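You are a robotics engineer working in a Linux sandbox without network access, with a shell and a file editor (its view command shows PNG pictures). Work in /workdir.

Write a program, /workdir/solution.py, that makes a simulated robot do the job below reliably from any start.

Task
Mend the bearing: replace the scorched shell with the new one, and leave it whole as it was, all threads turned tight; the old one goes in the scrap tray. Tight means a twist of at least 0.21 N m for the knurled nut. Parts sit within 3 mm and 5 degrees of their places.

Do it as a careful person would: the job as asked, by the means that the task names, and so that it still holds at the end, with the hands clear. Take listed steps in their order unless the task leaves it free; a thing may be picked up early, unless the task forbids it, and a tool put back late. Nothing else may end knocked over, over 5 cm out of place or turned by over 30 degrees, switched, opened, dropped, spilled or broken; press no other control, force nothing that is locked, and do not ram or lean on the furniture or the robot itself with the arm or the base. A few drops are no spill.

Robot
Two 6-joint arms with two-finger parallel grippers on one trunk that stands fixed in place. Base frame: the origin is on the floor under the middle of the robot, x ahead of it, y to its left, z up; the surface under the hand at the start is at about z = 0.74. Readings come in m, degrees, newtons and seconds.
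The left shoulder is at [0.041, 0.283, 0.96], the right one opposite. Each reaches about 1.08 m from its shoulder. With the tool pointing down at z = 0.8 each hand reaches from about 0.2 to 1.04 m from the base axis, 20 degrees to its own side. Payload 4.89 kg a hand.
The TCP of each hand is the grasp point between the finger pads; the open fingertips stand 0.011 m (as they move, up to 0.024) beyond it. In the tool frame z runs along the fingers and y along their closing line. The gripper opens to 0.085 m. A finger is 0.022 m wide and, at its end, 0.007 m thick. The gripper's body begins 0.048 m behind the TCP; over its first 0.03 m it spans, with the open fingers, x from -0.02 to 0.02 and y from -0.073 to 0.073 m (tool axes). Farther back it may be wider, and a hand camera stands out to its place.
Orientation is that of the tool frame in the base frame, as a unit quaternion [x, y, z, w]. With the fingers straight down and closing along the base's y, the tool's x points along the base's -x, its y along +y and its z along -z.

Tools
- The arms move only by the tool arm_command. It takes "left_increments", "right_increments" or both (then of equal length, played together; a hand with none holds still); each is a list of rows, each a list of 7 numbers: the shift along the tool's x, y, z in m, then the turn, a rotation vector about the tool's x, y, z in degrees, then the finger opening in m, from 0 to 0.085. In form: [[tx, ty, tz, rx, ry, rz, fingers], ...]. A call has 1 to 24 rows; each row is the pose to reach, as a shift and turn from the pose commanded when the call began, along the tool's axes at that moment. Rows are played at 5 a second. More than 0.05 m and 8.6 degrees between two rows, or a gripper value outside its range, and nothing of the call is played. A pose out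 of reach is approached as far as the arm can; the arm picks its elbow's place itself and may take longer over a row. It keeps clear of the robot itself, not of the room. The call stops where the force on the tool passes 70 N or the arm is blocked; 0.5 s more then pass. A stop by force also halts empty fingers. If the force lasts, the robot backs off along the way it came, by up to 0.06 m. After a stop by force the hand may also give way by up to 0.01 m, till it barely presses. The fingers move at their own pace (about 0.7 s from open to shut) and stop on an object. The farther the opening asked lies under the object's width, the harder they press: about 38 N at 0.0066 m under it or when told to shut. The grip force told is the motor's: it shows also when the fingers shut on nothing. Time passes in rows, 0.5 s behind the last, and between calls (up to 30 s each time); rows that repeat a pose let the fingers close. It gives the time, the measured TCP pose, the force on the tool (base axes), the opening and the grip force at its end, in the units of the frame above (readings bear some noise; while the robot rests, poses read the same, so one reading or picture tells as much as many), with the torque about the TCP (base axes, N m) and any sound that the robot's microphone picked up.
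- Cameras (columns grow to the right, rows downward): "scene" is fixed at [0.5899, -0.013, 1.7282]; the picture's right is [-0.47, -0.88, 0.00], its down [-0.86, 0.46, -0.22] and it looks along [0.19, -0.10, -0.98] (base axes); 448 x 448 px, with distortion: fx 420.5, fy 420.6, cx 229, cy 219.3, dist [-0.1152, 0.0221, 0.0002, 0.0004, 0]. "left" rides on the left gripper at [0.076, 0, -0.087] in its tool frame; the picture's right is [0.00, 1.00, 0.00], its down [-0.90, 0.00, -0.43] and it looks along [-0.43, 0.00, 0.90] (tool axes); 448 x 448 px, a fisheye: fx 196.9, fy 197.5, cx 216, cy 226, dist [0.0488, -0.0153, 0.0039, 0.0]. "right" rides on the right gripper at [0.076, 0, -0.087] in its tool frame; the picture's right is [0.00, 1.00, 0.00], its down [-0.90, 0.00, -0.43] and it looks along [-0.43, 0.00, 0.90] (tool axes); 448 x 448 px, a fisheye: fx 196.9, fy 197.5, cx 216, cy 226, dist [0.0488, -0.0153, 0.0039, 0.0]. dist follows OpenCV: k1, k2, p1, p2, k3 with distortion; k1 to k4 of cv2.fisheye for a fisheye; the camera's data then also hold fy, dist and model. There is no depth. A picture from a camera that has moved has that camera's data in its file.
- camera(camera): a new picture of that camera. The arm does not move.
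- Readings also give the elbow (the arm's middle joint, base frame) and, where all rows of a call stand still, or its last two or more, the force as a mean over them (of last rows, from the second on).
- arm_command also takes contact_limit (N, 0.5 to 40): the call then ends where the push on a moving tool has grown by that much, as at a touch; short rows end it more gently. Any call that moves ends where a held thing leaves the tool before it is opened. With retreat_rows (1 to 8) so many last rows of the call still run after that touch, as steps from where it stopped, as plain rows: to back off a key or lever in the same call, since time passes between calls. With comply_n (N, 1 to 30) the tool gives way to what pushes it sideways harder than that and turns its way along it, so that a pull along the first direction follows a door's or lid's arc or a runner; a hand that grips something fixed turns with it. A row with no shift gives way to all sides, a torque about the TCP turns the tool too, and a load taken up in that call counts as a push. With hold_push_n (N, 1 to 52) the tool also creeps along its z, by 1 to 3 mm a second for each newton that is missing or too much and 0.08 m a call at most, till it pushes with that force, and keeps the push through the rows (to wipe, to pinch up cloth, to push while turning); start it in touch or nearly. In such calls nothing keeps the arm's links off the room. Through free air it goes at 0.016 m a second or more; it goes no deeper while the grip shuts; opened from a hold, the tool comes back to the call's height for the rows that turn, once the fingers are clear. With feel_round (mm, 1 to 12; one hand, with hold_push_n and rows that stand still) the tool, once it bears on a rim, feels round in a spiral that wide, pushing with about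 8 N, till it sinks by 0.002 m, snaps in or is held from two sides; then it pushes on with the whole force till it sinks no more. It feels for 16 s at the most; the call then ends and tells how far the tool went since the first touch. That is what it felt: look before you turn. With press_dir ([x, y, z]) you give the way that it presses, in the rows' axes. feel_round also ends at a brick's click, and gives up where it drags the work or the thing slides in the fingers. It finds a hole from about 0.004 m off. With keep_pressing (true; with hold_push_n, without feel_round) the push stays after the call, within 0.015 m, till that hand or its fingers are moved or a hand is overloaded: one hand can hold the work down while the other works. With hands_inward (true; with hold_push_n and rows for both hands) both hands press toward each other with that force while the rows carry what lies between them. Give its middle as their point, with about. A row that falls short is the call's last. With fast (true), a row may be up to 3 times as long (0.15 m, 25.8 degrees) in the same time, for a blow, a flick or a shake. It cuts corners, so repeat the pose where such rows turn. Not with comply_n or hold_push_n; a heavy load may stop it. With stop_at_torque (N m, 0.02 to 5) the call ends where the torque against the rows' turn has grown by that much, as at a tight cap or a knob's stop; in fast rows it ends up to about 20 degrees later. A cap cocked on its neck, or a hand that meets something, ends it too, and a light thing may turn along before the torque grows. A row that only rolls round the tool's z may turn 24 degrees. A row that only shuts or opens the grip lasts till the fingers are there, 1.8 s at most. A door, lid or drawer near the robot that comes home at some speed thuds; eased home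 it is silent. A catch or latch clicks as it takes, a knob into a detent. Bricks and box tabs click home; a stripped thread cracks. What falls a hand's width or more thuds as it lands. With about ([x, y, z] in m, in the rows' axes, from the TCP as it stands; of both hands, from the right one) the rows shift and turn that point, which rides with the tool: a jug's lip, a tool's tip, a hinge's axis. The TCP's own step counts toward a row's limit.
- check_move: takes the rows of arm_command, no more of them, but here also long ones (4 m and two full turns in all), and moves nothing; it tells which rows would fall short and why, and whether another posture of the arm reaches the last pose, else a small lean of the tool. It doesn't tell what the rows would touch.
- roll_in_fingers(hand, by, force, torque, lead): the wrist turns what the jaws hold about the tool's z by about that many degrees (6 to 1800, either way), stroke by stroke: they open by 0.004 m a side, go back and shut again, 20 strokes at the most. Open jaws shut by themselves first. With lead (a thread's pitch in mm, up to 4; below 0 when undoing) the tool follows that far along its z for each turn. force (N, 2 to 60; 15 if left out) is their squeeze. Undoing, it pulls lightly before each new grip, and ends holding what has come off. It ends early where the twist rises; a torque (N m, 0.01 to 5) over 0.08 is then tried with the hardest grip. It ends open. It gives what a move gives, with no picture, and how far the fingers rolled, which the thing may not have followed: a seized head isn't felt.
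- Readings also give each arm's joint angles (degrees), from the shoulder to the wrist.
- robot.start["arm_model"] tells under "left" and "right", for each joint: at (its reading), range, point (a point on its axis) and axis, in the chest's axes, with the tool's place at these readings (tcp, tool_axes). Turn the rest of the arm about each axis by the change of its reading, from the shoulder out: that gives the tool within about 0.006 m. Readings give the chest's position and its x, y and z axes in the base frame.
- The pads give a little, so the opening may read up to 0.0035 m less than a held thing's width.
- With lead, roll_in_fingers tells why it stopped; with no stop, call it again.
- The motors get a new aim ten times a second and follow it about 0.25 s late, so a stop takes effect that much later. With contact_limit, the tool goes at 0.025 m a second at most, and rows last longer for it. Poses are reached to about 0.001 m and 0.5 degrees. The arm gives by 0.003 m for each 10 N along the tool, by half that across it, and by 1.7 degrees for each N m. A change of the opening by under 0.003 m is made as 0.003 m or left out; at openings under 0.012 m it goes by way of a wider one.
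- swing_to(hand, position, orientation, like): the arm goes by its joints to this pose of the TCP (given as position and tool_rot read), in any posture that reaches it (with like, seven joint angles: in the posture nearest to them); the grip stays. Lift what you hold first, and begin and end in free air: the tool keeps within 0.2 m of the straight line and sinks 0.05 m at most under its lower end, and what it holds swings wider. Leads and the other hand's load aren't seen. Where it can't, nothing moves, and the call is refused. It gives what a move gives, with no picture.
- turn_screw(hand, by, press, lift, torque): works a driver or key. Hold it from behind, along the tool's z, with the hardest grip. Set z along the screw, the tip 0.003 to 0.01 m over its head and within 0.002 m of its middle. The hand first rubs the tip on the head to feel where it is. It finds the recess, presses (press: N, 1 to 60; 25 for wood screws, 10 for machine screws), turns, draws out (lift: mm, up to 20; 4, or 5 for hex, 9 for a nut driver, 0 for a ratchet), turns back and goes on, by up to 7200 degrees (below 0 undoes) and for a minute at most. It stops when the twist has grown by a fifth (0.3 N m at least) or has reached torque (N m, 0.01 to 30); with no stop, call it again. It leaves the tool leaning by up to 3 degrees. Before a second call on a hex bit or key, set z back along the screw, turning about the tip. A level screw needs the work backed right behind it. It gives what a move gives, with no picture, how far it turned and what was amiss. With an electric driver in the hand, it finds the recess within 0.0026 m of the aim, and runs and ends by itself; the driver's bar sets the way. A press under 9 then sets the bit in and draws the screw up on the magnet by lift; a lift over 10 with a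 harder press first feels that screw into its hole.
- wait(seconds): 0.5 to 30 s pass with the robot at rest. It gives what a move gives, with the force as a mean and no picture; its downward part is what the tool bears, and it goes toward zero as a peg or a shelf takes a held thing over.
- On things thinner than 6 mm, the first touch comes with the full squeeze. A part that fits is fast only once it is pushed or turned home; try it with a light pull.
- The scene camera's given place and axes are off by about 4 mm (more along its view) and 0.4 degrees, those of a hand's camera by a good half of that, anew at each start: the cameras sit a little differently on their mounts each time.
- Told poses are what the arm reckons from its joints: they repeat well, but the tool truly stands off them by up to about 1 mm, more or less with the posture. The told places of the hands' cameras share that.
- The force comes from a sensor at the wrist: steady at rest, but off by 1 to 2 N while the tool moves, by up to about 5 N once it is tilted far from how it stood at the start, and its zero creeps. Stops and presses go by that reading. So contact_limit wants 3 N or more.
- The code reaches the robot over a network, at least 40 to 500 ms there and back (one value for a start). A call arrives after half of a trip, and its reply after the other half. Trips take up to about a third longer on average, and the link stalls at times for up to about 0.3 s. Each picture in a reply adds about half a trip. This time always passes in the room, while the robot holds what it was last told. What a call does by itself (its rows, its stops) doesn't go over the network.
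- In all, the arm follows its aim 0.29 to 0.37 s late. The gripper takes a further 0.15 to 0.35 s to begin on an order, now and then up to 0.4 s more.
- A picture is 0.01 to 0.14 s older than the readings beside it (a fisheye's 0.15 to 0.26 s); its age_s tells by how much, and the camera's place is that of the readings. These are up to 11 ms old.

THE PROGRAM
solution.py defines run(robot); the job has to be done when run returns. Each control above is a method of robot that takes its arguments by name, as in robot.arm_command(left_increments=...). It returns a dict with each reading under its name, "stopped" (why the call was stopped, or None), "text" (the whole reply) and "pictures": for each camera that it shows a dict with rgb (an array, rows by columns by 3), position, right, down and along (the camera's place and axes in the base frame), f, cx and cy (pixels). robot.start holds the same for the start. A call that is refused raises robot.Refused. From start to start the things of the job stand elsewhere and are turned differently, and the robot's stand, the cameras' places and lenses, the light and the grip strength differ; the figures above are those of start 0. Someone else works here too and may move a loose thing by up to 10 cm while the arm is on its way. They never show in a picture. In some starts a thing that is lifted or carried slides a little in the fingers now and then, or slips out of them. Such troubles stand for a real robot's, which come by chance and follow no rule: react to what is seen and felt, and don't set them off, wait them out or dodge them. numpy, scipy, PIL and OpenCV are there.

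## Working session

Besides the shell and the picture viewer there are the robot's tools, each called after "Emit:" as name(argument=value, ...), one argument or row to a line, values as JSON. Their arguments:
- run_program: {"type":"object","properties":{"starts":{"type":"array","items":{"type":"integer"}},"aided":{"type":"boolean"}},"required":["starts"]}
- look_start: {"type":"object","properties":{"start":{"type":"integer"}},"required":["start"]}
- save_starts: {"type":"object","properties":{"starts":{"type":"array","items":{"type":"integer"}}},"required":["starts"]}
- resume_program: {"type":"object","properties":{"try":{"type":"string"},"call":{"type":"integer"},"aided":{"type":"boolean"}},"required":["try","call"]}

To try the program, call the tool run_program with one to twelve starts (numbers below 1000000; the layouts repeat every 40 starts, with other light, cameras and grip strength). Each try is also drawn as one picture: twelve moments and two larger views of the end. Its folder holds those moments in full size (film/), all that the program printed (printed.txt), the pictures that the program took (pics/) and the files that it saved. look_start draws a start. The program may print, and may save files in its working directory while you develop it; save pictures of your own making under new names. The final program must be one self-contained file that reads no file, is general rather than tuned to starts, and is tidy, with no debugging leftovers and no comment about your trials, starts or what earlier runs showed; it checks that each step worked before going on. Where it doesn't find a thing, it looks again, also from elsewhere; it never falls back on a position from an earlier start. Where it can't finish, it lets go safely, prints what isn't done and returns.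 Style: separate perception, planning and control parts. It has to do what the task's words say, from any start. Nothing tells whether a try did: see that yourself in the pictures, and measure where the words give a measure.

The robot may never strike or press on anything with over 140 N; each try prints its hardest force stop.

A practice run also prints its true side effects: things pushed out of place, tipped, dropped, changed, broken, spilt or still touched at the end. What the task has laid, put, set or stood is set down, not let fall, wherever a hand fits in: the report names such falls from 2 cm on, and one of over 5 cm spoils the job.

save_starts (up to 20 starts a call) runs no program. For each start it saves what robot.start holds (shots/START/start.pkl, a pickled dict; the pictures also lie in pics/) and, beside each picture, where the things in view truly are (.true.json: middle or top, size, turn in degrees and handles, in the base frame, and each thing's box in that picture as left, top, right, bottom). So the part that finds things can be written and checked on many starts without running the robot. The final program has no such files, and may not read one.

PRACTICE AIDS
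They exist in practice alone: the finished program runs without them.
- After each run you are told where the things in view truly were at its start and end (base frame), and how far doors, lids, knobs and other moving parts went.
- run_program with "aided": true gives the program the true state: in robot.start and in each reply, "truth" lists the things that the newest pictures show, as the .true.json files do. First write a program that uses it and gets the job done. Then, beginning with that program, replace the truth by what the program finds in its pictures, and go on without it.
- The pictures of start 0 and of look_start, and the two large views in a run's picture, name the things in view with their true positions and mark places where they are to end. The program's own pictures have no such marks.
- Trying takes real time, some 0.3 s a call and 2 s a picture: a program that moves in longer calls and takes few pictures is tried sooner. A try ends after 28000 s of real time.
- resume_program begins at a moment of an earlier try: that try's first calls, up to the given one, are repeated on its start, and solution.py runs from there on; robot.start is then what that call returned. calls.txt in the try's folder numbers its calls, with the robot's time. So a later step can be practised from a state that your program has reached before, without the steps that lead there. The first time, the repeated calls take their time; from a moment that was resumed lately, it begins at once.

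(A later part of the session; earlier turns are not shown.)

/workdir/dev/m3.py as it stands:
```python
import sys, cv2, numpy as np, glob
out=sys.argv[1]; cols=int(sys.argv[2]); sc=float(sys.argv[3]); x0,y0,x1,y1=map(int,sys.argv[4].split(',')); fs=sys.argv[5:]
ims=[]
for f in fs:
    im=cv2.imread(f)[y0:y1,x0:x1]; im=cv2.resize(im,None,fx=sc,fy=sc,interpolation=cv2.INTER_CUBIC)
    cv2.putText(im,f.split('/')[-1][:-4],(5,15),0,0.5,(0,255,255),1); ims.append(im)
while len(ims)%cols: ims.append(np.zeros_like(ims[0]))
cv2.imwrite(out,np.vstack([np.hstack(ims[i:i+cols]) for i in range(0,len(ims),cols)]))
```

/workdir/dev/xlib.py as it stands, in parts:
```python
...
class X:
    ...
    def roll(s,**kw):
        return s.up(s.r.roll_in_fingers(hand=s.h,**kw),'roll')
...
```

```bash
cd /workdir; cat runs/006_start0/printed.txt | sed -e "s/'stops so far.*//" -e "s/{'stopped in row.*//" | cut -c1-260 | head -70;  ls runs/006_start0/pics/*png | xargs -n1 basename | tr '\n' ' '
```

```text
wait 182.6 [0.8109, -0.0104, 0.8801] [0.708, -0.706, -0.003, -0.001] F [-0.1, -0.2, 0.5] M [0.04, -0.01, 0.01] w 0.0607 0.1 None {}
go 184.0 [0.8097, -0.0099, 0.8452] [0.708, -0.706, 0.003, 0.002] F [-0.5, 0.1, 0.7] M [-0.01, -0.06, 0.02] w 0.0495 0.0 None {}
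go 185.6 [0.8104, -0.0104, 0.8359] [-0.705, 0.709, 0.002, 0.001] F [-0.1, 0.1, 0.6] M [-0.01, 0.0, 0.01] w 0.0495 0.0 None {}
grip 187.7 [0.8107, -0.0104, 0.8378] [-0.705, 0.709, 0.0, 0.0] F [-0.2, -0.3, 3.9] M [-0.11, -0.04, 0.06] w 0.0343 38.0 stopped in row 2 (right hand): the force on the tool passed its limit at 70 N (the readings are from after the stop); the commanded pose is 
   T {'name': 'bearing cap', 'centre': [0.811, -0.01, 0.809], 'size': [0.112, 0.035, 0.045], 'yaw': -90.0, 'tilt': 0, 'foot_top_z': [0.786, 0.831]}
go 190.2 [0.8105, -0.0105, 0.8968] [-0.705, 0.709, 0.002, 0.001] F [-0.3, 0.0, -5.1] M [0.01, -0.02, -0.01] w 0.0343 37.5 None {
   T {'name': 'bearing cap', 'centre': [0.81, -0.01, 0.867], 'size': [0.112, 0.035, 0.045], 'yaw': -90.0, 'tilt': 0, 'foot_top_z': [0.845, 0.89]}
   T {'name': 'scorched shell', 'centre': [0.81, -0.01, 0.8], 'size': [0.05, 0.045, 0.029], 'yaw': -90.0, 'tilt': 0, 'foot_top_z': [0.786, 0.815]}
go 192.3 [0.7002, -0.0204, 0.9999] [0.708, -0.706, 0.0, 0.0] F [0.0, 0.2, -4.6] M [-0.03, 0.01, 0.01] w 0.0343 37.7 None {
go 195.7 [0.7003, -0.0195, 0.9997] [-0.001, 1.0, -0.001, -0.001] F [-0.3, 0.0, -5.0] M [-0.01, -0.05, 0.0] w 0.0343 37.7 None {
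   T {'name': 'bearing cap', 'centre': [0.7, -0.019, 0.971], 'size': [0.112, 0.035, 0.045], 'yaw': -180.0, 'tilt': 0, 'foot_top_z': [0.948, 0.993]}
go 199.4 [0.7408, 0.2003, 0.9702] [0.001, 0.707, -0.707, 0.001] F [0.7, 6.8, -3.0] M [-0.34, 0.06, -0.06] w 0.0851 0.0 None {
go 201.0 [0.7495, 0.0997, 0.95] [0.001, 0.707, -0.707, 0.0] F [0.8, 6.4, -3.1] M [-0.34, 0.08, -0.08] w 0.0851 0.0 None {
go 202.8 [0.7495, 0.1403, 0.9501] [-0.002, 0.708, -0.706, -0.003] F [0.3, 6.1, -3.4] M [-0.39, 0.06, -0.02] w 0.0851 0.0 None {
go 206.2 [0.6998, -0.0204, 1.0004] [-0.705, 0.709, 0.001, 0.001] F [-0.2, 0.0, -4.6] M [0.02, 0.0, 0.01] w 0.0343 37.4 None {
go 209.8 [0.7004, -0.0199, 0.9999] [0.001, 1.0, -0.001, 0.0] F [-0.3, 0.1, -4.6] M [-0.01, -0.03, 0.01] w 0.0343 37.8 None {
spin j6=22 211.4 [0.7003, -0.0197, 0.9999] [-0.706, 0.708, 0.001, -0.001] F [-0.3, -0.1, -4.7] M [0.03, -0.03, 0.0] w 0.0343 38.0 None {
go 213.0 [0.7407, 0.0298, 0.9607] [0.001, 0.707, -0.707, 0.001] F [0.8, 6.5, -3.2] M [-0.36, 0.07, -0.07] w 0.0851 0.0 None {
go 215.3 [0.7399, 0.1401, 0.9494] [0.0, -0.707, 0.708, -0.001] F [0.6, 6.3, -3.3] M [-0.36, 0.07, -0.05] w 0.0851 0.0 None {
go 218.7 [0.6997, -0.02, 1.0002] [-0.002, 1.0, 0.0, 0.0] F [-0.1, -0.2, -4.7] M [0.02, 0.0, 0.0] w 0.0343 38.2 None {
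go 220.3 [0.7394, 0.05, 0.96] [0.001, 0.707, -0.707, 0.001] F [0.4, 6.8, -3.6] M [-0.42, 0.07, -0.02] w 0.0851 0.1 None {
   T {'name': 'bearing cap', 'centre': [0.7, -0.02, 0.971], 'size': [0.112, 0.035, 0.045], 'yaw': -179.0, 'tilt': 0, 'foot_top_z': [0.948, 0.994]}
go 221.9 [0.7401, 0.0498, 0.9001] [0.001, 0.707, -0.707, 0.001] F [0.4, 6.5, -3.1] M [-0.34, 0.06, -0.02] w 0.0851 0.0 None {
go 224.5 [0.7003, 0.2502, 0.9995] [0.004, -0.706, 0.708, 0.004] F [0.5, 6.1, -3.2] M [-0.36, 0.07, -0.04] w 0.0851 0.1 None {
go 226.9 [0.7007, -0.2201, 0.8506] [0.001, 1.0, -0.001, 0.003] F [0.0, 0.4, -4.7] M [-0.03, 0.03, 0.01] w 0.0343 37.5 None {
go 228.4 [0.6994, -0.2198, 0.7996] [0.001, 1.0, 0.002, 0.0] F [-0.3, -0.1, -4.4] M [0.01, -0.02, 0.01] w 0.0343 37.8 None {
go 230.5 [0.6996, -0.2201, 0.792] [0.001, 1.0, 0.001, 0.001] F [-0.1, 0.3, -2.0] M [-0.04, -0.04, 0.02] w 0.0343 37.5 stopped in row 7 (right hand): the force on the tool changed by as much as was asked; the commanded pose now lies on the row's line, as far al
grip 232.1 [0.6996, -0.2201, 0.792] [0.001, 1.0, 0.001, 0.001] F [-0.2, 0.0, 1.0] M [-0.02, -0.03, 0.01] w 0.0604 0.1 None {
go 233.5 [0.7002, -0.2204, 0.842] [0.001, 1.0, 0.001, 0.001] F [0.1, 0.2, 0.1] M [0.0, 0.04, 0.02] w 0.0604 0.0 None {
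   T {'name': 'bearing cap', 'centre': [0.7, -0.22, 0.762], 'size': [0.112, 0.035, 0.045], 'yaw': -180.0, 'tilt': 0, 'foot_top_z': [0.74, 0.785]}
go 237.2 [0.7001, -0.2195, 0.8603] [0.71, -0.704, 0.001, 0.001] F [-0.1, -0.2, -0.2] M [0.04, 0.02, 0.01] w 0.0604 0.1 None {
go 239.8 [0.8099, -0.0099, 0.8789] [-0.707, 0.708, -0.001, -0.002] F [0.1, -0.1, 0.0] M [0.02, 0.03, 0.02] w 0.0604 0.1 None {
go 242.3 [0.8107, -0.0105, 0.8703] [-0.381, 0.925, 0.002, 0.0] F [-0.2, 0.4, 0.2] M [-0.04, -0.02, 0.01] w 0.0607 0.0 None {
go 244.8 [0.8099, -0.01, 0.8599] [-0.003, 1.0, 0.001, 0.001] F [-0.3, -0.4, 0.6] M [0.07, -0.02, 0.02] w 0.0604 0.1 None {
go 247.1 [0.7604, -0.0098, 0.8302] [0.001, 0.954, -0.003, 0.3] F [-0.2, -0.1, -0.2] M [0.03, 0.0, 0.01] w 0.0851 0.2 None {
go 249.5 [0.8094, -0.0104, 0.8601] [0.0, 1.0, -0.001, 0.0] F [-0.2, 0.4, 0.1] M [-0.06, -0.01, -0.01] w 0.0564 0.0 None {
go 251.8 [0.8095, -0.0101, 0.8396] [0.0, 1.0, -0.001, 0.001] F [0.0, 0.2, 1.2] M [0.02, -0.02, 0.02] w 0.0564 0.4 stopped in row 8 (right hand): the force on the tool changed by as much as was asked; the commanded pose now lies on the row's line, as far along 
grip 253.9 [0.8095, -0.0102, 0.8397] [0.0, 1.0, -0.001, 0.001] F [0.0, 0.0, 0.8] M [0.01, 0.03, 0.03] w 0.0205 0.1 None {
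   T {'name': 'scorched shell', 'centre': [0.81, -0.01, 0.8], 'size': [0.05, 0.045, 0.029], 'yaw': -90.0, 'tilt': 0, 'foot_top_z': [0.786, 0.815]}
go 256.4 [0.8102, -0.0102, 0.8993] [0.0, 1.0, 0.002, -0.002] F [-0.1, 0.3, 0.0] M [-0.03, 0.0, -0.01] w 0.0205 0.1 None {
   T {'name': 'scorched shell', 'centre': [0.81, -0.01, 0.8], 'size': [0.05, 0.045, 0.029], 'yaw': -90.0, 'tilt': 0, 'foot_top_z': [0.786, 0.815]}
go 258.5 [0.6995, -0.0202, 0.9999] [0.0, 1.0, 0.0, 0.002] F [0.1, 0.3, -0.3] M [-0.03, 0.05, 0.01] w 0.0205 0.1 None {
go 260.9 [0.7392, 0.0297, 0.97] [0.001, 0.707, -0.707, 0.001] F [0.5, 6.5, -3.4] M [-0.38, 0.07, -0.04] w 0.0851 0.0 None {
   T {'name': 'scorched shell', 'centre': [0.81, -0.01, 0.8], 'size': [0.05, 0.045, 0.029], 'yaw': -90.0, 'tilt': 0, 'foot_top_z': [0.786, 0.815]}
go 262.8 [0.7405, 0.1408, 0.95] [0.0, 0.708, -0.706, 0.001] F [0.5, 6.6, -3.5] M [-0.4, 0.05, -0.02] w 0.0851 0.0 None {
go 266.2 [0.6998, -0.0203, 1.0001] [0.707, 0.707, -0.001, 0.001] F [0.1, 0.2, 0.6] M [-0.02, 0.02, -0.01] w 0.0205 0.1 None {
go 267.8 [0.7401, 0.0292, 0.9709] [0.001, -0.707, 0.707, 0.002] F [0.4, 6.8, -3.6] M [-0.41, 0.08, -0.03] w 0.0851 0.0 None {
go 269.5 [0.7393, 0.0304, 0.9197] [-0.002, -0.707, 0.707, -0.001] F [0.3, 6.7, -3.2] M [-0.36, 0.08, -0.01] w 0.0851 0.0 None {
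go 272.8 [0.5995, 0.35, 1.0502] [-0.001, -0.707, 0.707, -0.001] F [0.4, 6.5, -3.3] M [-0.37, 0.07, -0.02] w 0.0851 0.0 None {
go 276.2 [0.5509, 0.3999, 1.0505] [-0.002, 1.0, 0.001, 0.0] F [0.1, 0.2, 0.0] M [-0.02, 0.0, -0.02] w 0.0851 0.0 None {
go 279.2 [0.7714, 0.1559, 0.865] [0.077, 0.997, 0.003, 0.003] F [0.0, -0.4, 0.1] M [0.05, 0.0, 0.01] w 0.0205 0.2 None {'right hand out of reach, approached as far as the arm can': 'row 11 (row 11: joint 3 at its end (1 is at the shoulder); short by 0.005 m an
go 280.4 [0.7731, 0.1629, 0.8272] [0.044, 0.999, 0.003, 0.002] F [-0.1, -0.2, 0.4] M [0.04, 0.03, 0.01] w 0.0205 0.0 None {'right hand out of reach, approached as far as the arm can': 'row 2 (row 2: joint 3 at its end (1 is at the shoulder); short by 0.02 m an
go 284.1 [0.7753, 0.1679, 0.7885] [0.018, 1.0, 0.004, 0.003] F [0.3, 0.2, 0.6] M [-0.03, 0.06, 0.02] w 0.0205 0.1 None {'right hand out of reach, approached as far as the arm can': 'row 14 (row 14: joint 3 at its end (1 is at the shoulder); short by 0.004 m an
grip 285.9 [0.7754, 0.1679, 0.7885] [0.018, 1.0, 0.004, 0.003] F [0.4, 0.1, 0.8] M [-0.02, 0.09, 0.03] w 0.0564 0.0 None {
go 286.9 [0.7739, 0.167, 0.8182] [0.018, 1.0, 0.006, 0.004] F [-0.1, 0.2, 0.0] M [-0.01, 0.01, 0.0] w 0.0564 0.1 None {'right hand out of reach, approached as far as the arm can': 'row 1 (row 1: joint 3 at its end (1 is at the shoulder); short by 0.01 m and 0.
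   T {'name': 'scorched shell', 'centre': [0.81, -0.01, 0.8], 'size': [0.05, 0.045, 0.029], 'yaw': -90.0, 'tilt': 0, 'foot_top_z': [0.786, 0.815]}
go 289.3 [0.8098, -0.0101, 0.8709] [0.003, 1.0, 0.0, -0.001] F [-0.1, 0.1, 0.6] M [0.01, 0.03, -0.01] w 0.0564 0.0 None {
go 293.0 [0.81, -0.0093, 0.8695] [0.708, -0.706, 0.001, -0.002] F [-0.2, -0.5, 0.2] M [0.07, -0.01, 0.02] w 0.0564 0.0 None {
go 296.7 [0.81, -0.0103, 0.8698] [-0.002, 1.0, -0.001, -0.001] F [-0.1, 0.4, 0.2] M [-0.05, 0.0, 0.02] w 0.0564 0.2 None {
go 298.7 [0.76, -0.0097, 0.8302] [0.0, 0.953, -0.002, 0.302] F [-0.1, -0.3, -0.2] M [0.04, 0.02, 0.04] w 0.0851 0.1 None {
go 301.1 [0.7798, -0.0105, 0.9004] [0.003, 1.0, 0.003, 0.002] F [-0.2, -0.1, 0.0] M [0.02, 0.01, 0.0] w 0.0851 0.0 None {
102_right.png 107_right.png 109_right.png 111_right.png 115_right.png 118_left.png 125_left.png 126_right.png 131_left.png 133_left.png 141_right.png 143_right.png 145_right.png 147_right.png 150_right.png 152_right.png 155_right.png 157_right.png 159_right.png 163_left.png 167_left.png 169_left.png 178_right.png 181_right.png 183_right.png 186_right.png 
```

View /workdir/runs/006_start0/film.png

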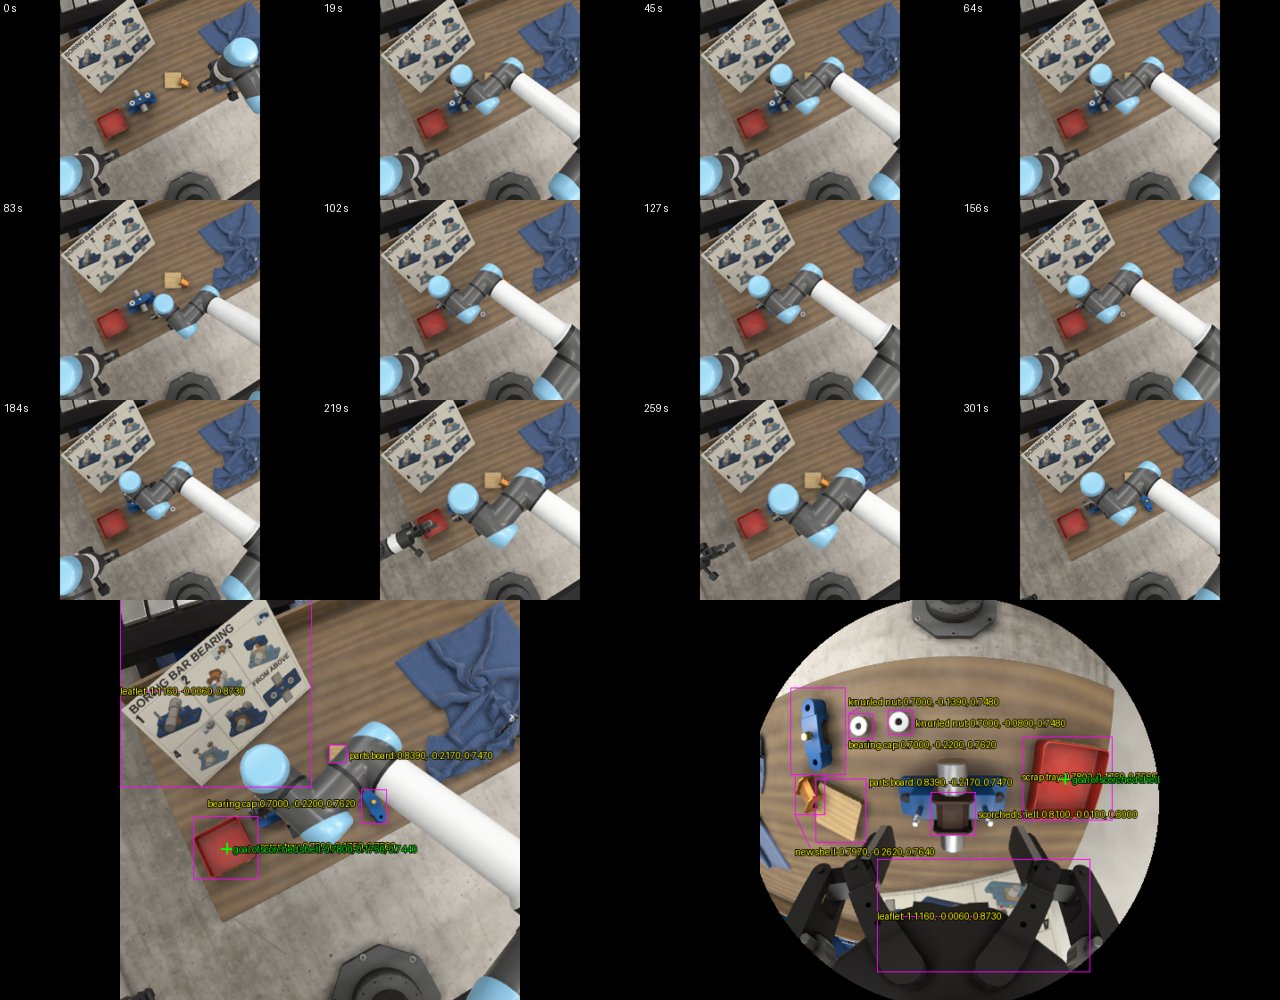

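```bash
cd /workdir; P=runs/006_start0/pics; python3 dev/m3.py view/a.png 3 2.4 100,100,340,340 $P/109_right.png $P/115_right.png $P/125_left.png $P/131_left.png $P/133_left.png $P/145_right.png $P/150_right.png $P/152_right.png $P/155_right.png
```

```text
(no output)
```

View /workdir/view/a.png

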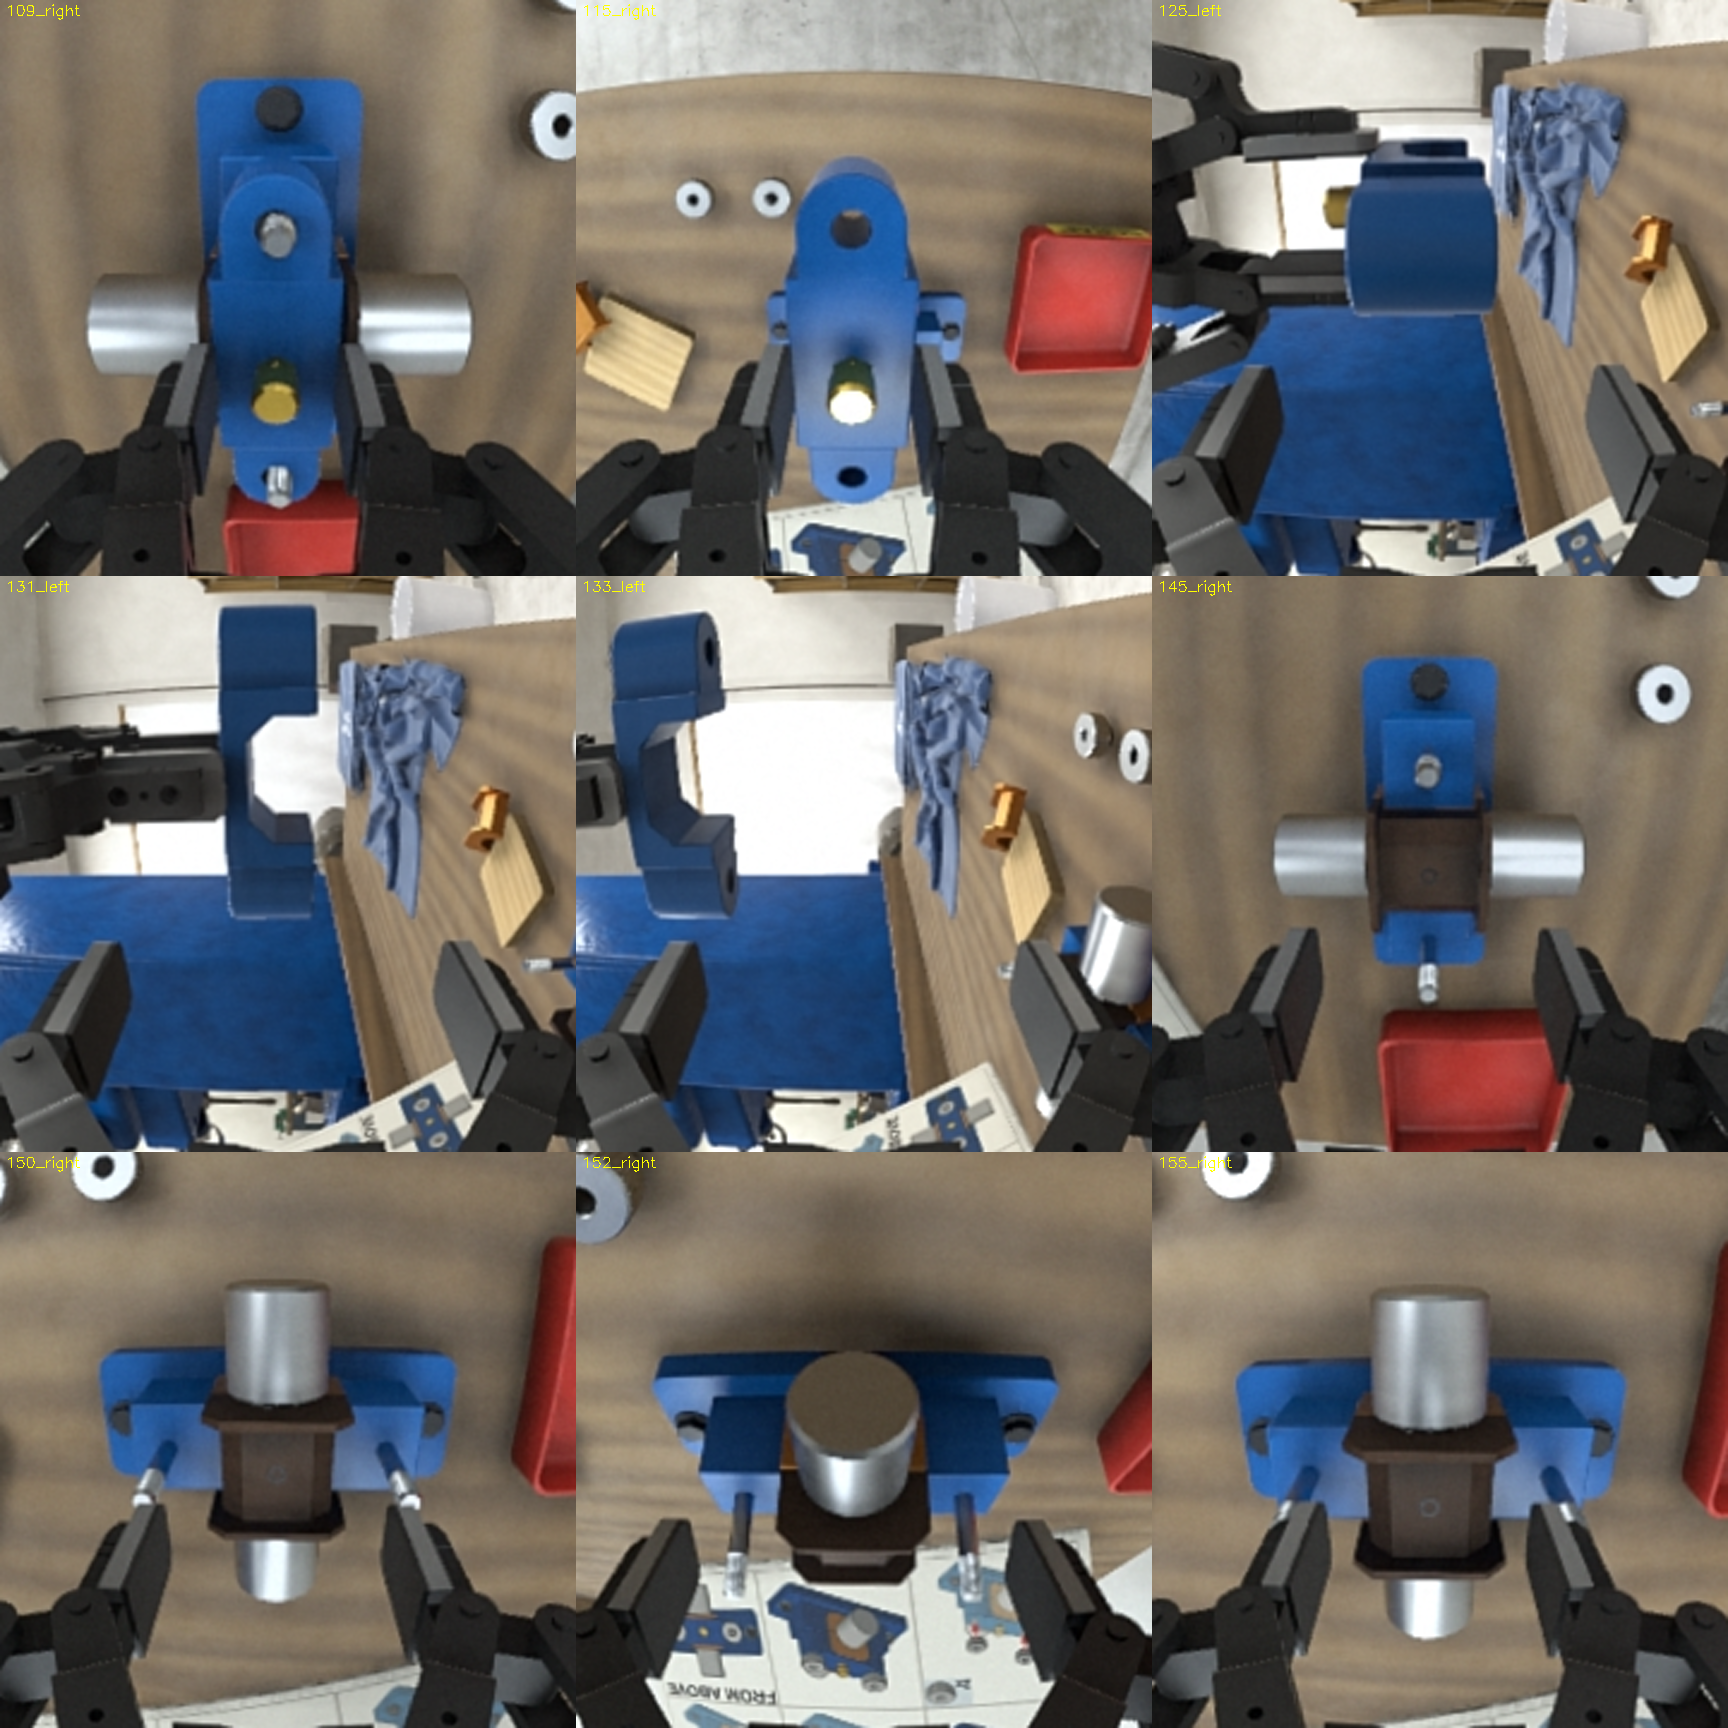

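```bash
cd /workdir; mkdir -p src; cat > src/00_head.py <<'E'
"""Mend a split bearing: nuts off, cap off, swap the upper shell, cap on, nuts on and tight.

Lengths are in metres and angles in degrees unless a name says otherwise. A pose is a 4 x 4 matrix.
The file has five parts: geometry, part models, perception, planning and control; the job follows them.
"""
import cv2
import numpy as np
from scipy import ndimage
from scipy.spatial.transform import Rotation

MM = 0.001

E
cat > src/10_geom.py <<'E'

# ======================================================================================================
# Geometry
# ======================================================================================================

def pose(position=(0, 0, 0), rotation=None):
    result = np.eye(4)
    result[:3, 3] = position
    if rotation is not None:
        result[:3, :3] = rotation
    return result


def shift(x=0.0, y=0.0, z=0.0):
    return pose((x, y, z))


def turn(axis, degrees):
    """A turn about 'x', 'y', 'z' or about a vector."""
    vector = np.eye(3)['xyz'.index(axis)] if isinstance(axis, str) else unit(axis)
    return pose(rotation=Rotation.from_rotvec(vector * np.radians(degrees)).as_matrix())


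def small_motion(step):
    """The pose for three shifts (m) followed by a rotation vector (rad)."""
    return pose(step[:3], Rotation.from_rotvec(step[3:]).as_matrix())


def motion_of(frame):
    """The inverse of small_motion."""
    return np.r_[frame[:3, 3], Rotation.from_matrix(frame[:3, :3]).as_rotvec()]


def inverse(frame):
    return pose(-frame[:3, :3].T @ frame[:3, 3], frame[:3, :3].T)


def carry(frame, points):
    return np.asarray(points, float) @ frame[:3, :3].T + frame[:3, 3]


def unit(vector):
    vector = np.asarray(vector, float)
    return vector / np.maximum(np.linalg.norm(vector, axis=-1, keepdims=True), 1e-12)


def wrap(degrees, period=360.0):
    return (degrees + period / 2) % period - period / 2


def heading(frame):
    """The direction of a frame's x axis, seen from above."""
    return np.degrees(np.arctan2(frame[1, 0], frame[0, 0]))


def lean(frame):
    """The angle between a frame's z axis and straight up."""
    return np.degrees(np.arccos(np.clip(frame[2, 2], -1, 1)))


def angle_between(first, second):
    return np.degrees(np.linalg.norm(motion_of(inverse(first) @ second)[3:]))


def lifted(frame, height):
    return shift(z=height) @ frame


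def circle(radius, centre=(0, 0), start=0, end=360, sides=24):
    """Corners of a round outline or of an arc of it, anticlockwise if end > start."""
    whole = abs(end - start) == 360
    count = sides if whole else max(2, round(sides * abs(end - start) / 360)) + 1
    angles = np.radians(np.linspace(start, end, count, endpoint=not whole))
    return [(centre[0] + radius * np.cos(a), centre[1] + radius * np.sin(a)) for a in angles]


def rounded_box(half_x, half_y, radius=0.0):
    if not radius:
        return [(half_x, half_y), (-half_x, half_y), (-half_x, -half_y), (half_x, -half_y)]
    signs = ((1, 1), (-1, 1), (-1, -1), (1, -1))
    return [corner for k, (sx, sy) in enumerate(signs)
            for corner in circle(radius, (sx * (half_x - radius), sy * (half_y - radius)), 90 * k, 90 * k + 90, 16)]


class Prism:
    """An outline (mm; anticlockwise, holes clockwise) drawn out along z, or an x-z outline along y."""

    def __init__(self, loops, low, high, colour, along='z'):
        self.loops = [np.array(loop, float) * MM for loop in loops]
        self.colour = colour
        self.axes = np.eye(3) if along == 'z' else np.array([[1.0, 0, 0], [0, 0, -1], [0, 1, 0]])
        self.low, self.high = (low * MM, high * MM) if along == 'z' else (-high * MM, -low * MM)
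        self.starts = np.vstack(self.loops)
        self.sides = np.vstack([np.roll(loop, -1, 0) - loop for loop in self.loops])
        box_low, box_high = np.r_[self.starts.min(0), self.low], np.r_[self.starts.max(0), self.high]
        self.middle, self.radius = (box_low + box_high) / 2, np.linalg.norm(box_high - box_low) / 2

    def _in_outline(self, points):
        rise = points[:, 1, None] - self.starts[:, 1]
        crosses = (rise >= 0) != (rise >= self.sides[:, 1])
        slope = self.sides[:, 0] / np.where(np.abs(self.sides[:, 1]) < 1e-12, 1e-12, self.sides[:, 1])
        return (crosses & (points[:, 0, None] < self.starts[:, 0] + rise * slope)).sum(1) % 2 == 1

    def contains(self, points):
        local = points @ self.axes
        inside = (local[:, 2] > self.low) & (local[:, 2] < self.high)
        inside[inside] = self._in_outline(local[inside])
        return inside

    def first_hit(self, eye, directions):
        """How far each unit ray from the eye goes before it meets the prism."""
        eye, directions = eye @ self.axes, directions @ self.axes
        result = np.full(len(directions), np.inf)
        near = np.linalg.norm(np.cross(directions, self.middle - eye), axis=1) < self.radius
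        rays = directions[near]
        reach = np.full(len(rays), np.inf)
        with np.errstate(divide='ignore', invalid='ignore'):
            for level in (self.low, self.high):
                t = np.nan_to_num((level - eye[2]) / rays[:, 2], nan=-1, posinf=-1, neginf=-1)
                reach = np.where((t > 0) & self._in_outline(eye[:2] + t[:, None] * rays[:, :2]),
                                 np.minimum(reach, t), reach)
            offset = self.starts - eye[:2]
            cross = rays[:, 0, None] * self.sides[:, 1] - rays[:, 1, None] * self.sides[:, 0]
            t = (offset[:, 0] * self.sides[:, 1] - offset[:, 1] * self.sides[:, 0]) / cross
            share = (offset[:, 0] * rays[:, 1, None] - offset[:, 1] * rays[:, 0, None]) / cross
            level = eye[2] + t * rays[:, 2, None]
            wall = (t > 0) & (share >= 0) & (share <= 1) & (level > self.low) & (level < self.high)
        result[near] = np.minimum(reach, np.where(wall, t, np.inf).min(1, initial=np.inf))
        return result

    def edges(self, spacing):
        """Rows of: a point on an edge, its direction, the two faces' normals, and whether it is a crease."""
        rows, up = [], np.array([0, 0, 1.0])
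        for loop in self.loops:
            sides = np.c_[np.roll(loop, -1, 0) - loop, np.zeros(len(loop))]
            normals = np.cross(unit(sides), up)
            for k, (corner, side, normal) in enumerate(zip(loop, sides, normals)):
                for share in _spread(np.linalg.norm(side), spacing):
                    for level, face in ((self.low, -up), (self.high, up)):
                        rows.append([np.r_[corner, level] + share * side, unit(side), normal, face, [1, 0, 0]])
                crease = normal @ normals[k - 1] < 0.85
                for share in _spread(self.high - self.low, spacing):
                    point = np.r_[corner, self.low + share * (self.high - self.low)]
                    rows.append([point, up, normal, normals[k - 1], [crease, 0, 0]])
        rows = np.array(rows, float)
        return np.c_[(rows[:, :4] @ self.axes.T).reshape(-1, 12), rows[:, 4, 0]]

    def surface(self, spacing):
        """Rows of: a point on the surface and its normal."""
        low, high = self.starts.min(0), self.starts.max(0)
        grid = np.array([(low[0] + a * (high[0] - low[0]), low[1] + b * (high[1] - low[1]))
                         for a in _spread(high[0] - low[0], spacing) for b in _spread(high[1] - low[1], spacing)])
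        rows = [[(*point, level), (0, 0, face)] for point in grid[self._in_outline(grid)]
                for level, face in ((self.low, -1), (self.high, 1))]
        lengths = np.linalg.norm(self.sides, axis=1)
        ends = np.cumsum(lengths)
        for way in _spread(ends[-1], spacing) * ends[-1]:
            k = np.searchsorted(ends, way)
            side = self.sides[k] / lengths[k]
            point = self.starts[k] + side * (way - ends[k] + lengths[k])
            rows += [[(*point, self.low + share * (self.high - self.low)), (side[1], -side[0], 0)]
                     for share in _spread(self.high - self.low, spacing)]
        return (np.array(rows, float) @ self.axes.T).reshape(-1, 6)


def _spread(length, spacing):
    count = max(1, round(length / spacing))
    return (np.arange(count) + 0.5) / count


class Shape:
    """A rigid thing made of prisms, with sample points on its edges and on its faces."""

    def __init__(self, prisms, spacing=2 * MM):
        self.prisms = prisms
        edges = np.vstack([prism.edges(spacing) for prism in prisms])
        self.edges = edges[self._stands_out(edges)]
        faces = [prism.surface(2 * spacing) for prism in prisms]
        colours = np.concatenate([[prism.colour] * len(rows) for prism, rows in zip(prisms, faces)])
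        faces = np.vstack(faces)
        outside = ~self.contains(faces[:, :3] + 0.2 * MM * faces[:, 3:])
        self.points, self.normals, self.colours = faces[outside, :3], faces[outside, 3:], colours[outside]
        self.outline = self.edges[:, :3]
        self.middle = (self.outline.min(0) + self.outline.max(0)) / 2
        self.radius = np.linalg.norm(self.outline - self.middle, axis=1).max()

    def _stands_out(self, edges):
        """Leaves out edges that are buried in the shape or lie in one of its flat faces."""
        first = edges[:, 6:9]
        second = np.cross(edges[:, 3:6], first)
        angles = np.radians(np.arange(12) * 30 + 14)
        filled = sum(self.contains(edges[:, :3] + 0.3 * MM * (np.cos(a) * first + np.sin(a) * second)).astype(int)
                     for a in angles)
        return (filled < 12) & ((filled != 6) | (edges[:, 12] == 0))

    def contains(self, points):
        return np.any([prism.contains(points) for prism in self.prisms], axis=0)

    def first_hit(self, place, eye, directions):
        local_eye, local_directions = carry(inverse(place), eye), directions @ place[:3, :3]
        return np.min([prism.first_hit(local_eye, local_directions) for prism in self.prisms], axis=0)

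    def lowest(self, place):
        return carry(place, self.outline)[:, 2].min()

E
cat > dev/models_param.py <<'E'
DIM=dict(plate_x=78,plate_y=28,plate_r=6,plate_top=-34,table=-46,house_x=56,house_y=17.5,house_top=0,
 bolt_x=67,bolt_r=7,bolt_h=5,shaft_r=16,shaft_y=55,stud_r=4,pilot_r=3.2,stud_top=38,pilot_top=43,
 fl_x=25,fl_top=28.5,fl_ch=8,fl_in=18.5,fl_out=22.5,bore=16,body_x=19.5,body_top=22,body_ch=9,
 cap_x=28.5,cap_y=17.5,cap_top=31.5,wing_r=14,wing_top=30,hole_r=4.75,pk_x=20,pk_top=22,pk_ch=9,nip_r=5,nip_top=45,
 nut_r=14,hub_r=9,hub_top=7,nut_top=17,nut_bore=4,sx=42)
def arch(half,top,ch): return [(half,0),(half,top-ch),(half-ch,top),(ch-half,top),(-half,top-ch),(-half,0)]
def shell_prisms(d,colour,sg=1):
    bore=circle(d['bore'],start=180,end=0)
    f=lambda o:[[(sg*x,sg*z) for x,z in o+bore]]
    fl=f(arch(d['fl_x'],d['fl_top'],d['fl_ch']))
    return [Prism(fl,d['fl_in'],d['fl_out'],colour,'y'),Prism(fl,-d['fl_out'],-d['fl_in'],colour,'y'),
            Prism(f(arch(d['body_x'],d['body_top'],d['body_ch'])),-d['fl_in'],d['fl_in'],colour,'y')]
def base_prisms(d):
    P=[Prism([rounded_box(d['plate_x'],d['plate_y'],d['plate_r'])],d['table'],d['plate_top'],'blue'),
       Prism([rounded_box(d['house_x'],d['house_y'])],d['plate_top'],d['house_top'],'blue'),
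       Prism([circle(d['shaft_r'],sides=32)],-d['shaft_y'],d['shaft_y'],'steel','y')]
    P+=shell_prisms(d,'bronze',-1)[:2]
    for s in (-1,1):
        P+=[Prism([circle(d['bolt_r'],(s*d['bolt_x'],0),sides=12)],d['plate_top'],d['plate_top']+d['bolt_h'],'dark'),
            Prism([circle(d['stud_r'],(s*d['sx'],0),sides=12)],d['house_top'],d['stud_top'],'steel'),
            Prism([circle(d['pilot_r'],(s*d['sx'],0),sides=12)],d['stud_top'],d['pilot_top'],'steel')]
    return P
def cap_prisms(d):
    o=[(d['cap_x'],0),(d['cap_x'],d['cap_top']),(-d['cap_x'],d['cap_top']),(-d['cap_x'],0)]+arch(d['pk_x'],d['pk_top'],d['pk_ch'])[::-1]
    P=[Prism([o],-d['cap_y'],d['cap_y'],'blue','y'),Prism([circle(d['nip_r'],sides=12)],d['cap_top'],d['nip_top'],'brass')]
    for s in (-1,1):
        w=[(d['cap_x'],d['wing_r']),(d['cap_x'],-d['wing_r'])]+circle(d['wing_r'],(d['sx'],0),-90,90)
        h=circle(d['hole_r'],(d['sx'],0),360,0,12)
        P.append(Prism([[(s*x,s*y) for x,y in l] for l in (w,h)],0,d['wing_top'],'blue'))
    return P
def nut_prisms(d):
    h=circle(d['nut_bore'],start=360,end=0,sides=12)
    return [Prism([circle(d['hub_r']),h],0,d['hub_top'],'steel'),Prism([circle(d['nut_r'],sides=32),h],d['hub_top'],d['nut_top'],'steel')]
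E
cat > dev/base.py <<'E'
import pickle, sys, json, os
for f in ['00_head','10_geom']: exec(open(f'/workdir/src/{f}.py').read())
exec(open('/workdir/dev/models_param.py').read())
def cam_pose(p): 
    R=np.c_[p['right'],p['down'],p['along']]; u,s,vt=np.linalg.svd(R); return pose(p['position'],u@vt)
def proj(p,T,P):
    c=carry(inverse(T),P); r=np.hypot(c[:,0],c[:,1]); th=np.arctan2(r,c[:,2]); k=p['dist']
    d=th*(1+k[0]*th**2+k[1]*th**4+k[2]*th**6+k[3]*th**8)/np.maximum(r,1e-9)
    return np.c_[p['cx']+p['f']*c[:,0]*d,p['cy']+p['fy']*c[:,1]*d]
def vis_edges(shape,place,eye,scene):
    E=shape.edges; P=carry(place,E[:,:3]); R=place[:3,:3]
    v=P-eye; dist=np.linalg.norm(v,axis=1); v/=dist[:,None]
    a=((E[:,6:9]@R.T)*v).sum(1)<0; b=((E[:,9:12]@R.T)*v).sum(1)<0
    ok=np.where(E[:,12]>0,a|b,a!=b)
    idx=np.nonzero(ok)[0]
    Pq=P[idx]+0.15e-3*unit((E[idx,6:9]+E[idx,9:12])@R.T); vq=Pq-eye; dq=np.linalg.norm(vq,axis=1); vq/=dq[:,None]
    hit=np.min([s.first_hit(T,eye,vq) for s,T in scene],axis=0)
    return idx[hit>dq-0.3e-3]
def overlay(p,T,scene,sc=4,box=(100,100,340,340)):
    x0,y0,x1,y1=box
    im=cv2.resize(p['rgb'][y0:y1,x0:x1,::-1].copy(),None,fx=sc,fy=sc,interpolation=cv2.INTER_CUBIC)
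    for s,pl in scene:
        i=vis_edges(s,pl,T[:3,3],scene); q=proj(p,T,carry(pl,s.edges[i,:3]))
        for u,v in q: cv2.circle(im,(int((u-x0+.5)*sc*8-4),int((v-y0+.5)*sc*8-4)),8,(0,255,0),-1,cv2.LINE_AA,3)
    return im
E
cat > dev/g1.py <<'E'
exec(open('/workdir/dev/base.py').read())
d=DIM
S=dict(base=Shape(base_prisms(d)),cap=Shape(cap_prisms(d)),nut=Shape(nut_prisms(d)),shell=Shape(shell_prisms(d,'x')))
B=pose((0.81,-0.01,0.786))@turn('z',-90)
L3=pickle.load(open('runs/003_start0/log.pkl','rb')); L6=pickle.load(open('runs/006_start0/log.pkl','rb'))
print([(i,l['tag']) for i,l in enumerate(L6)])
full=[(S['base'],B),(S['cap'],B),(S['shell'],B),(S['nut'],B@shift(.042,0,.03)),(S['nut'],B@shift(-.042,0,.03))]
ims=[]
for i in (1,11):
    p=L3[i]['pictures']['right']; ims.append(overlay(p,cam_pose(p),full,3.5))
for i in (11,14):
    p=L6[i]['pic']; ims.append(overlay(p,cam_pose(p),[full[0],full[2]],3.5))
cv2.imwrite('view/a.png',np.vstack([np.hstack(ims[:2]),np.hstack(ims[2:])]))
E
python3 dev/g1.py
```

```text
[(0, 'at cap'), (1, 'cap gripped'), (2, 'cap up'), (3, 'cap high'), (4, 'cap end'), (5, 'cap side a'), (6, 'r'), (7, 'cap side b'), (8, 'cap side c'), (9, 'cap table'), (10, 'cap table'), (11, 'old'), (12, 'old'), (13, 'old'), (14, 'old side'), (15, 'at old'), (16, 'old gripped'), (17, 'old up'), (18, 'shell a'), (19, 'shell b'), (20, 'shell c'), (21, 'tray'), (22, 'bare'), (23, 'bare'), (24, 'bare side')]
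```

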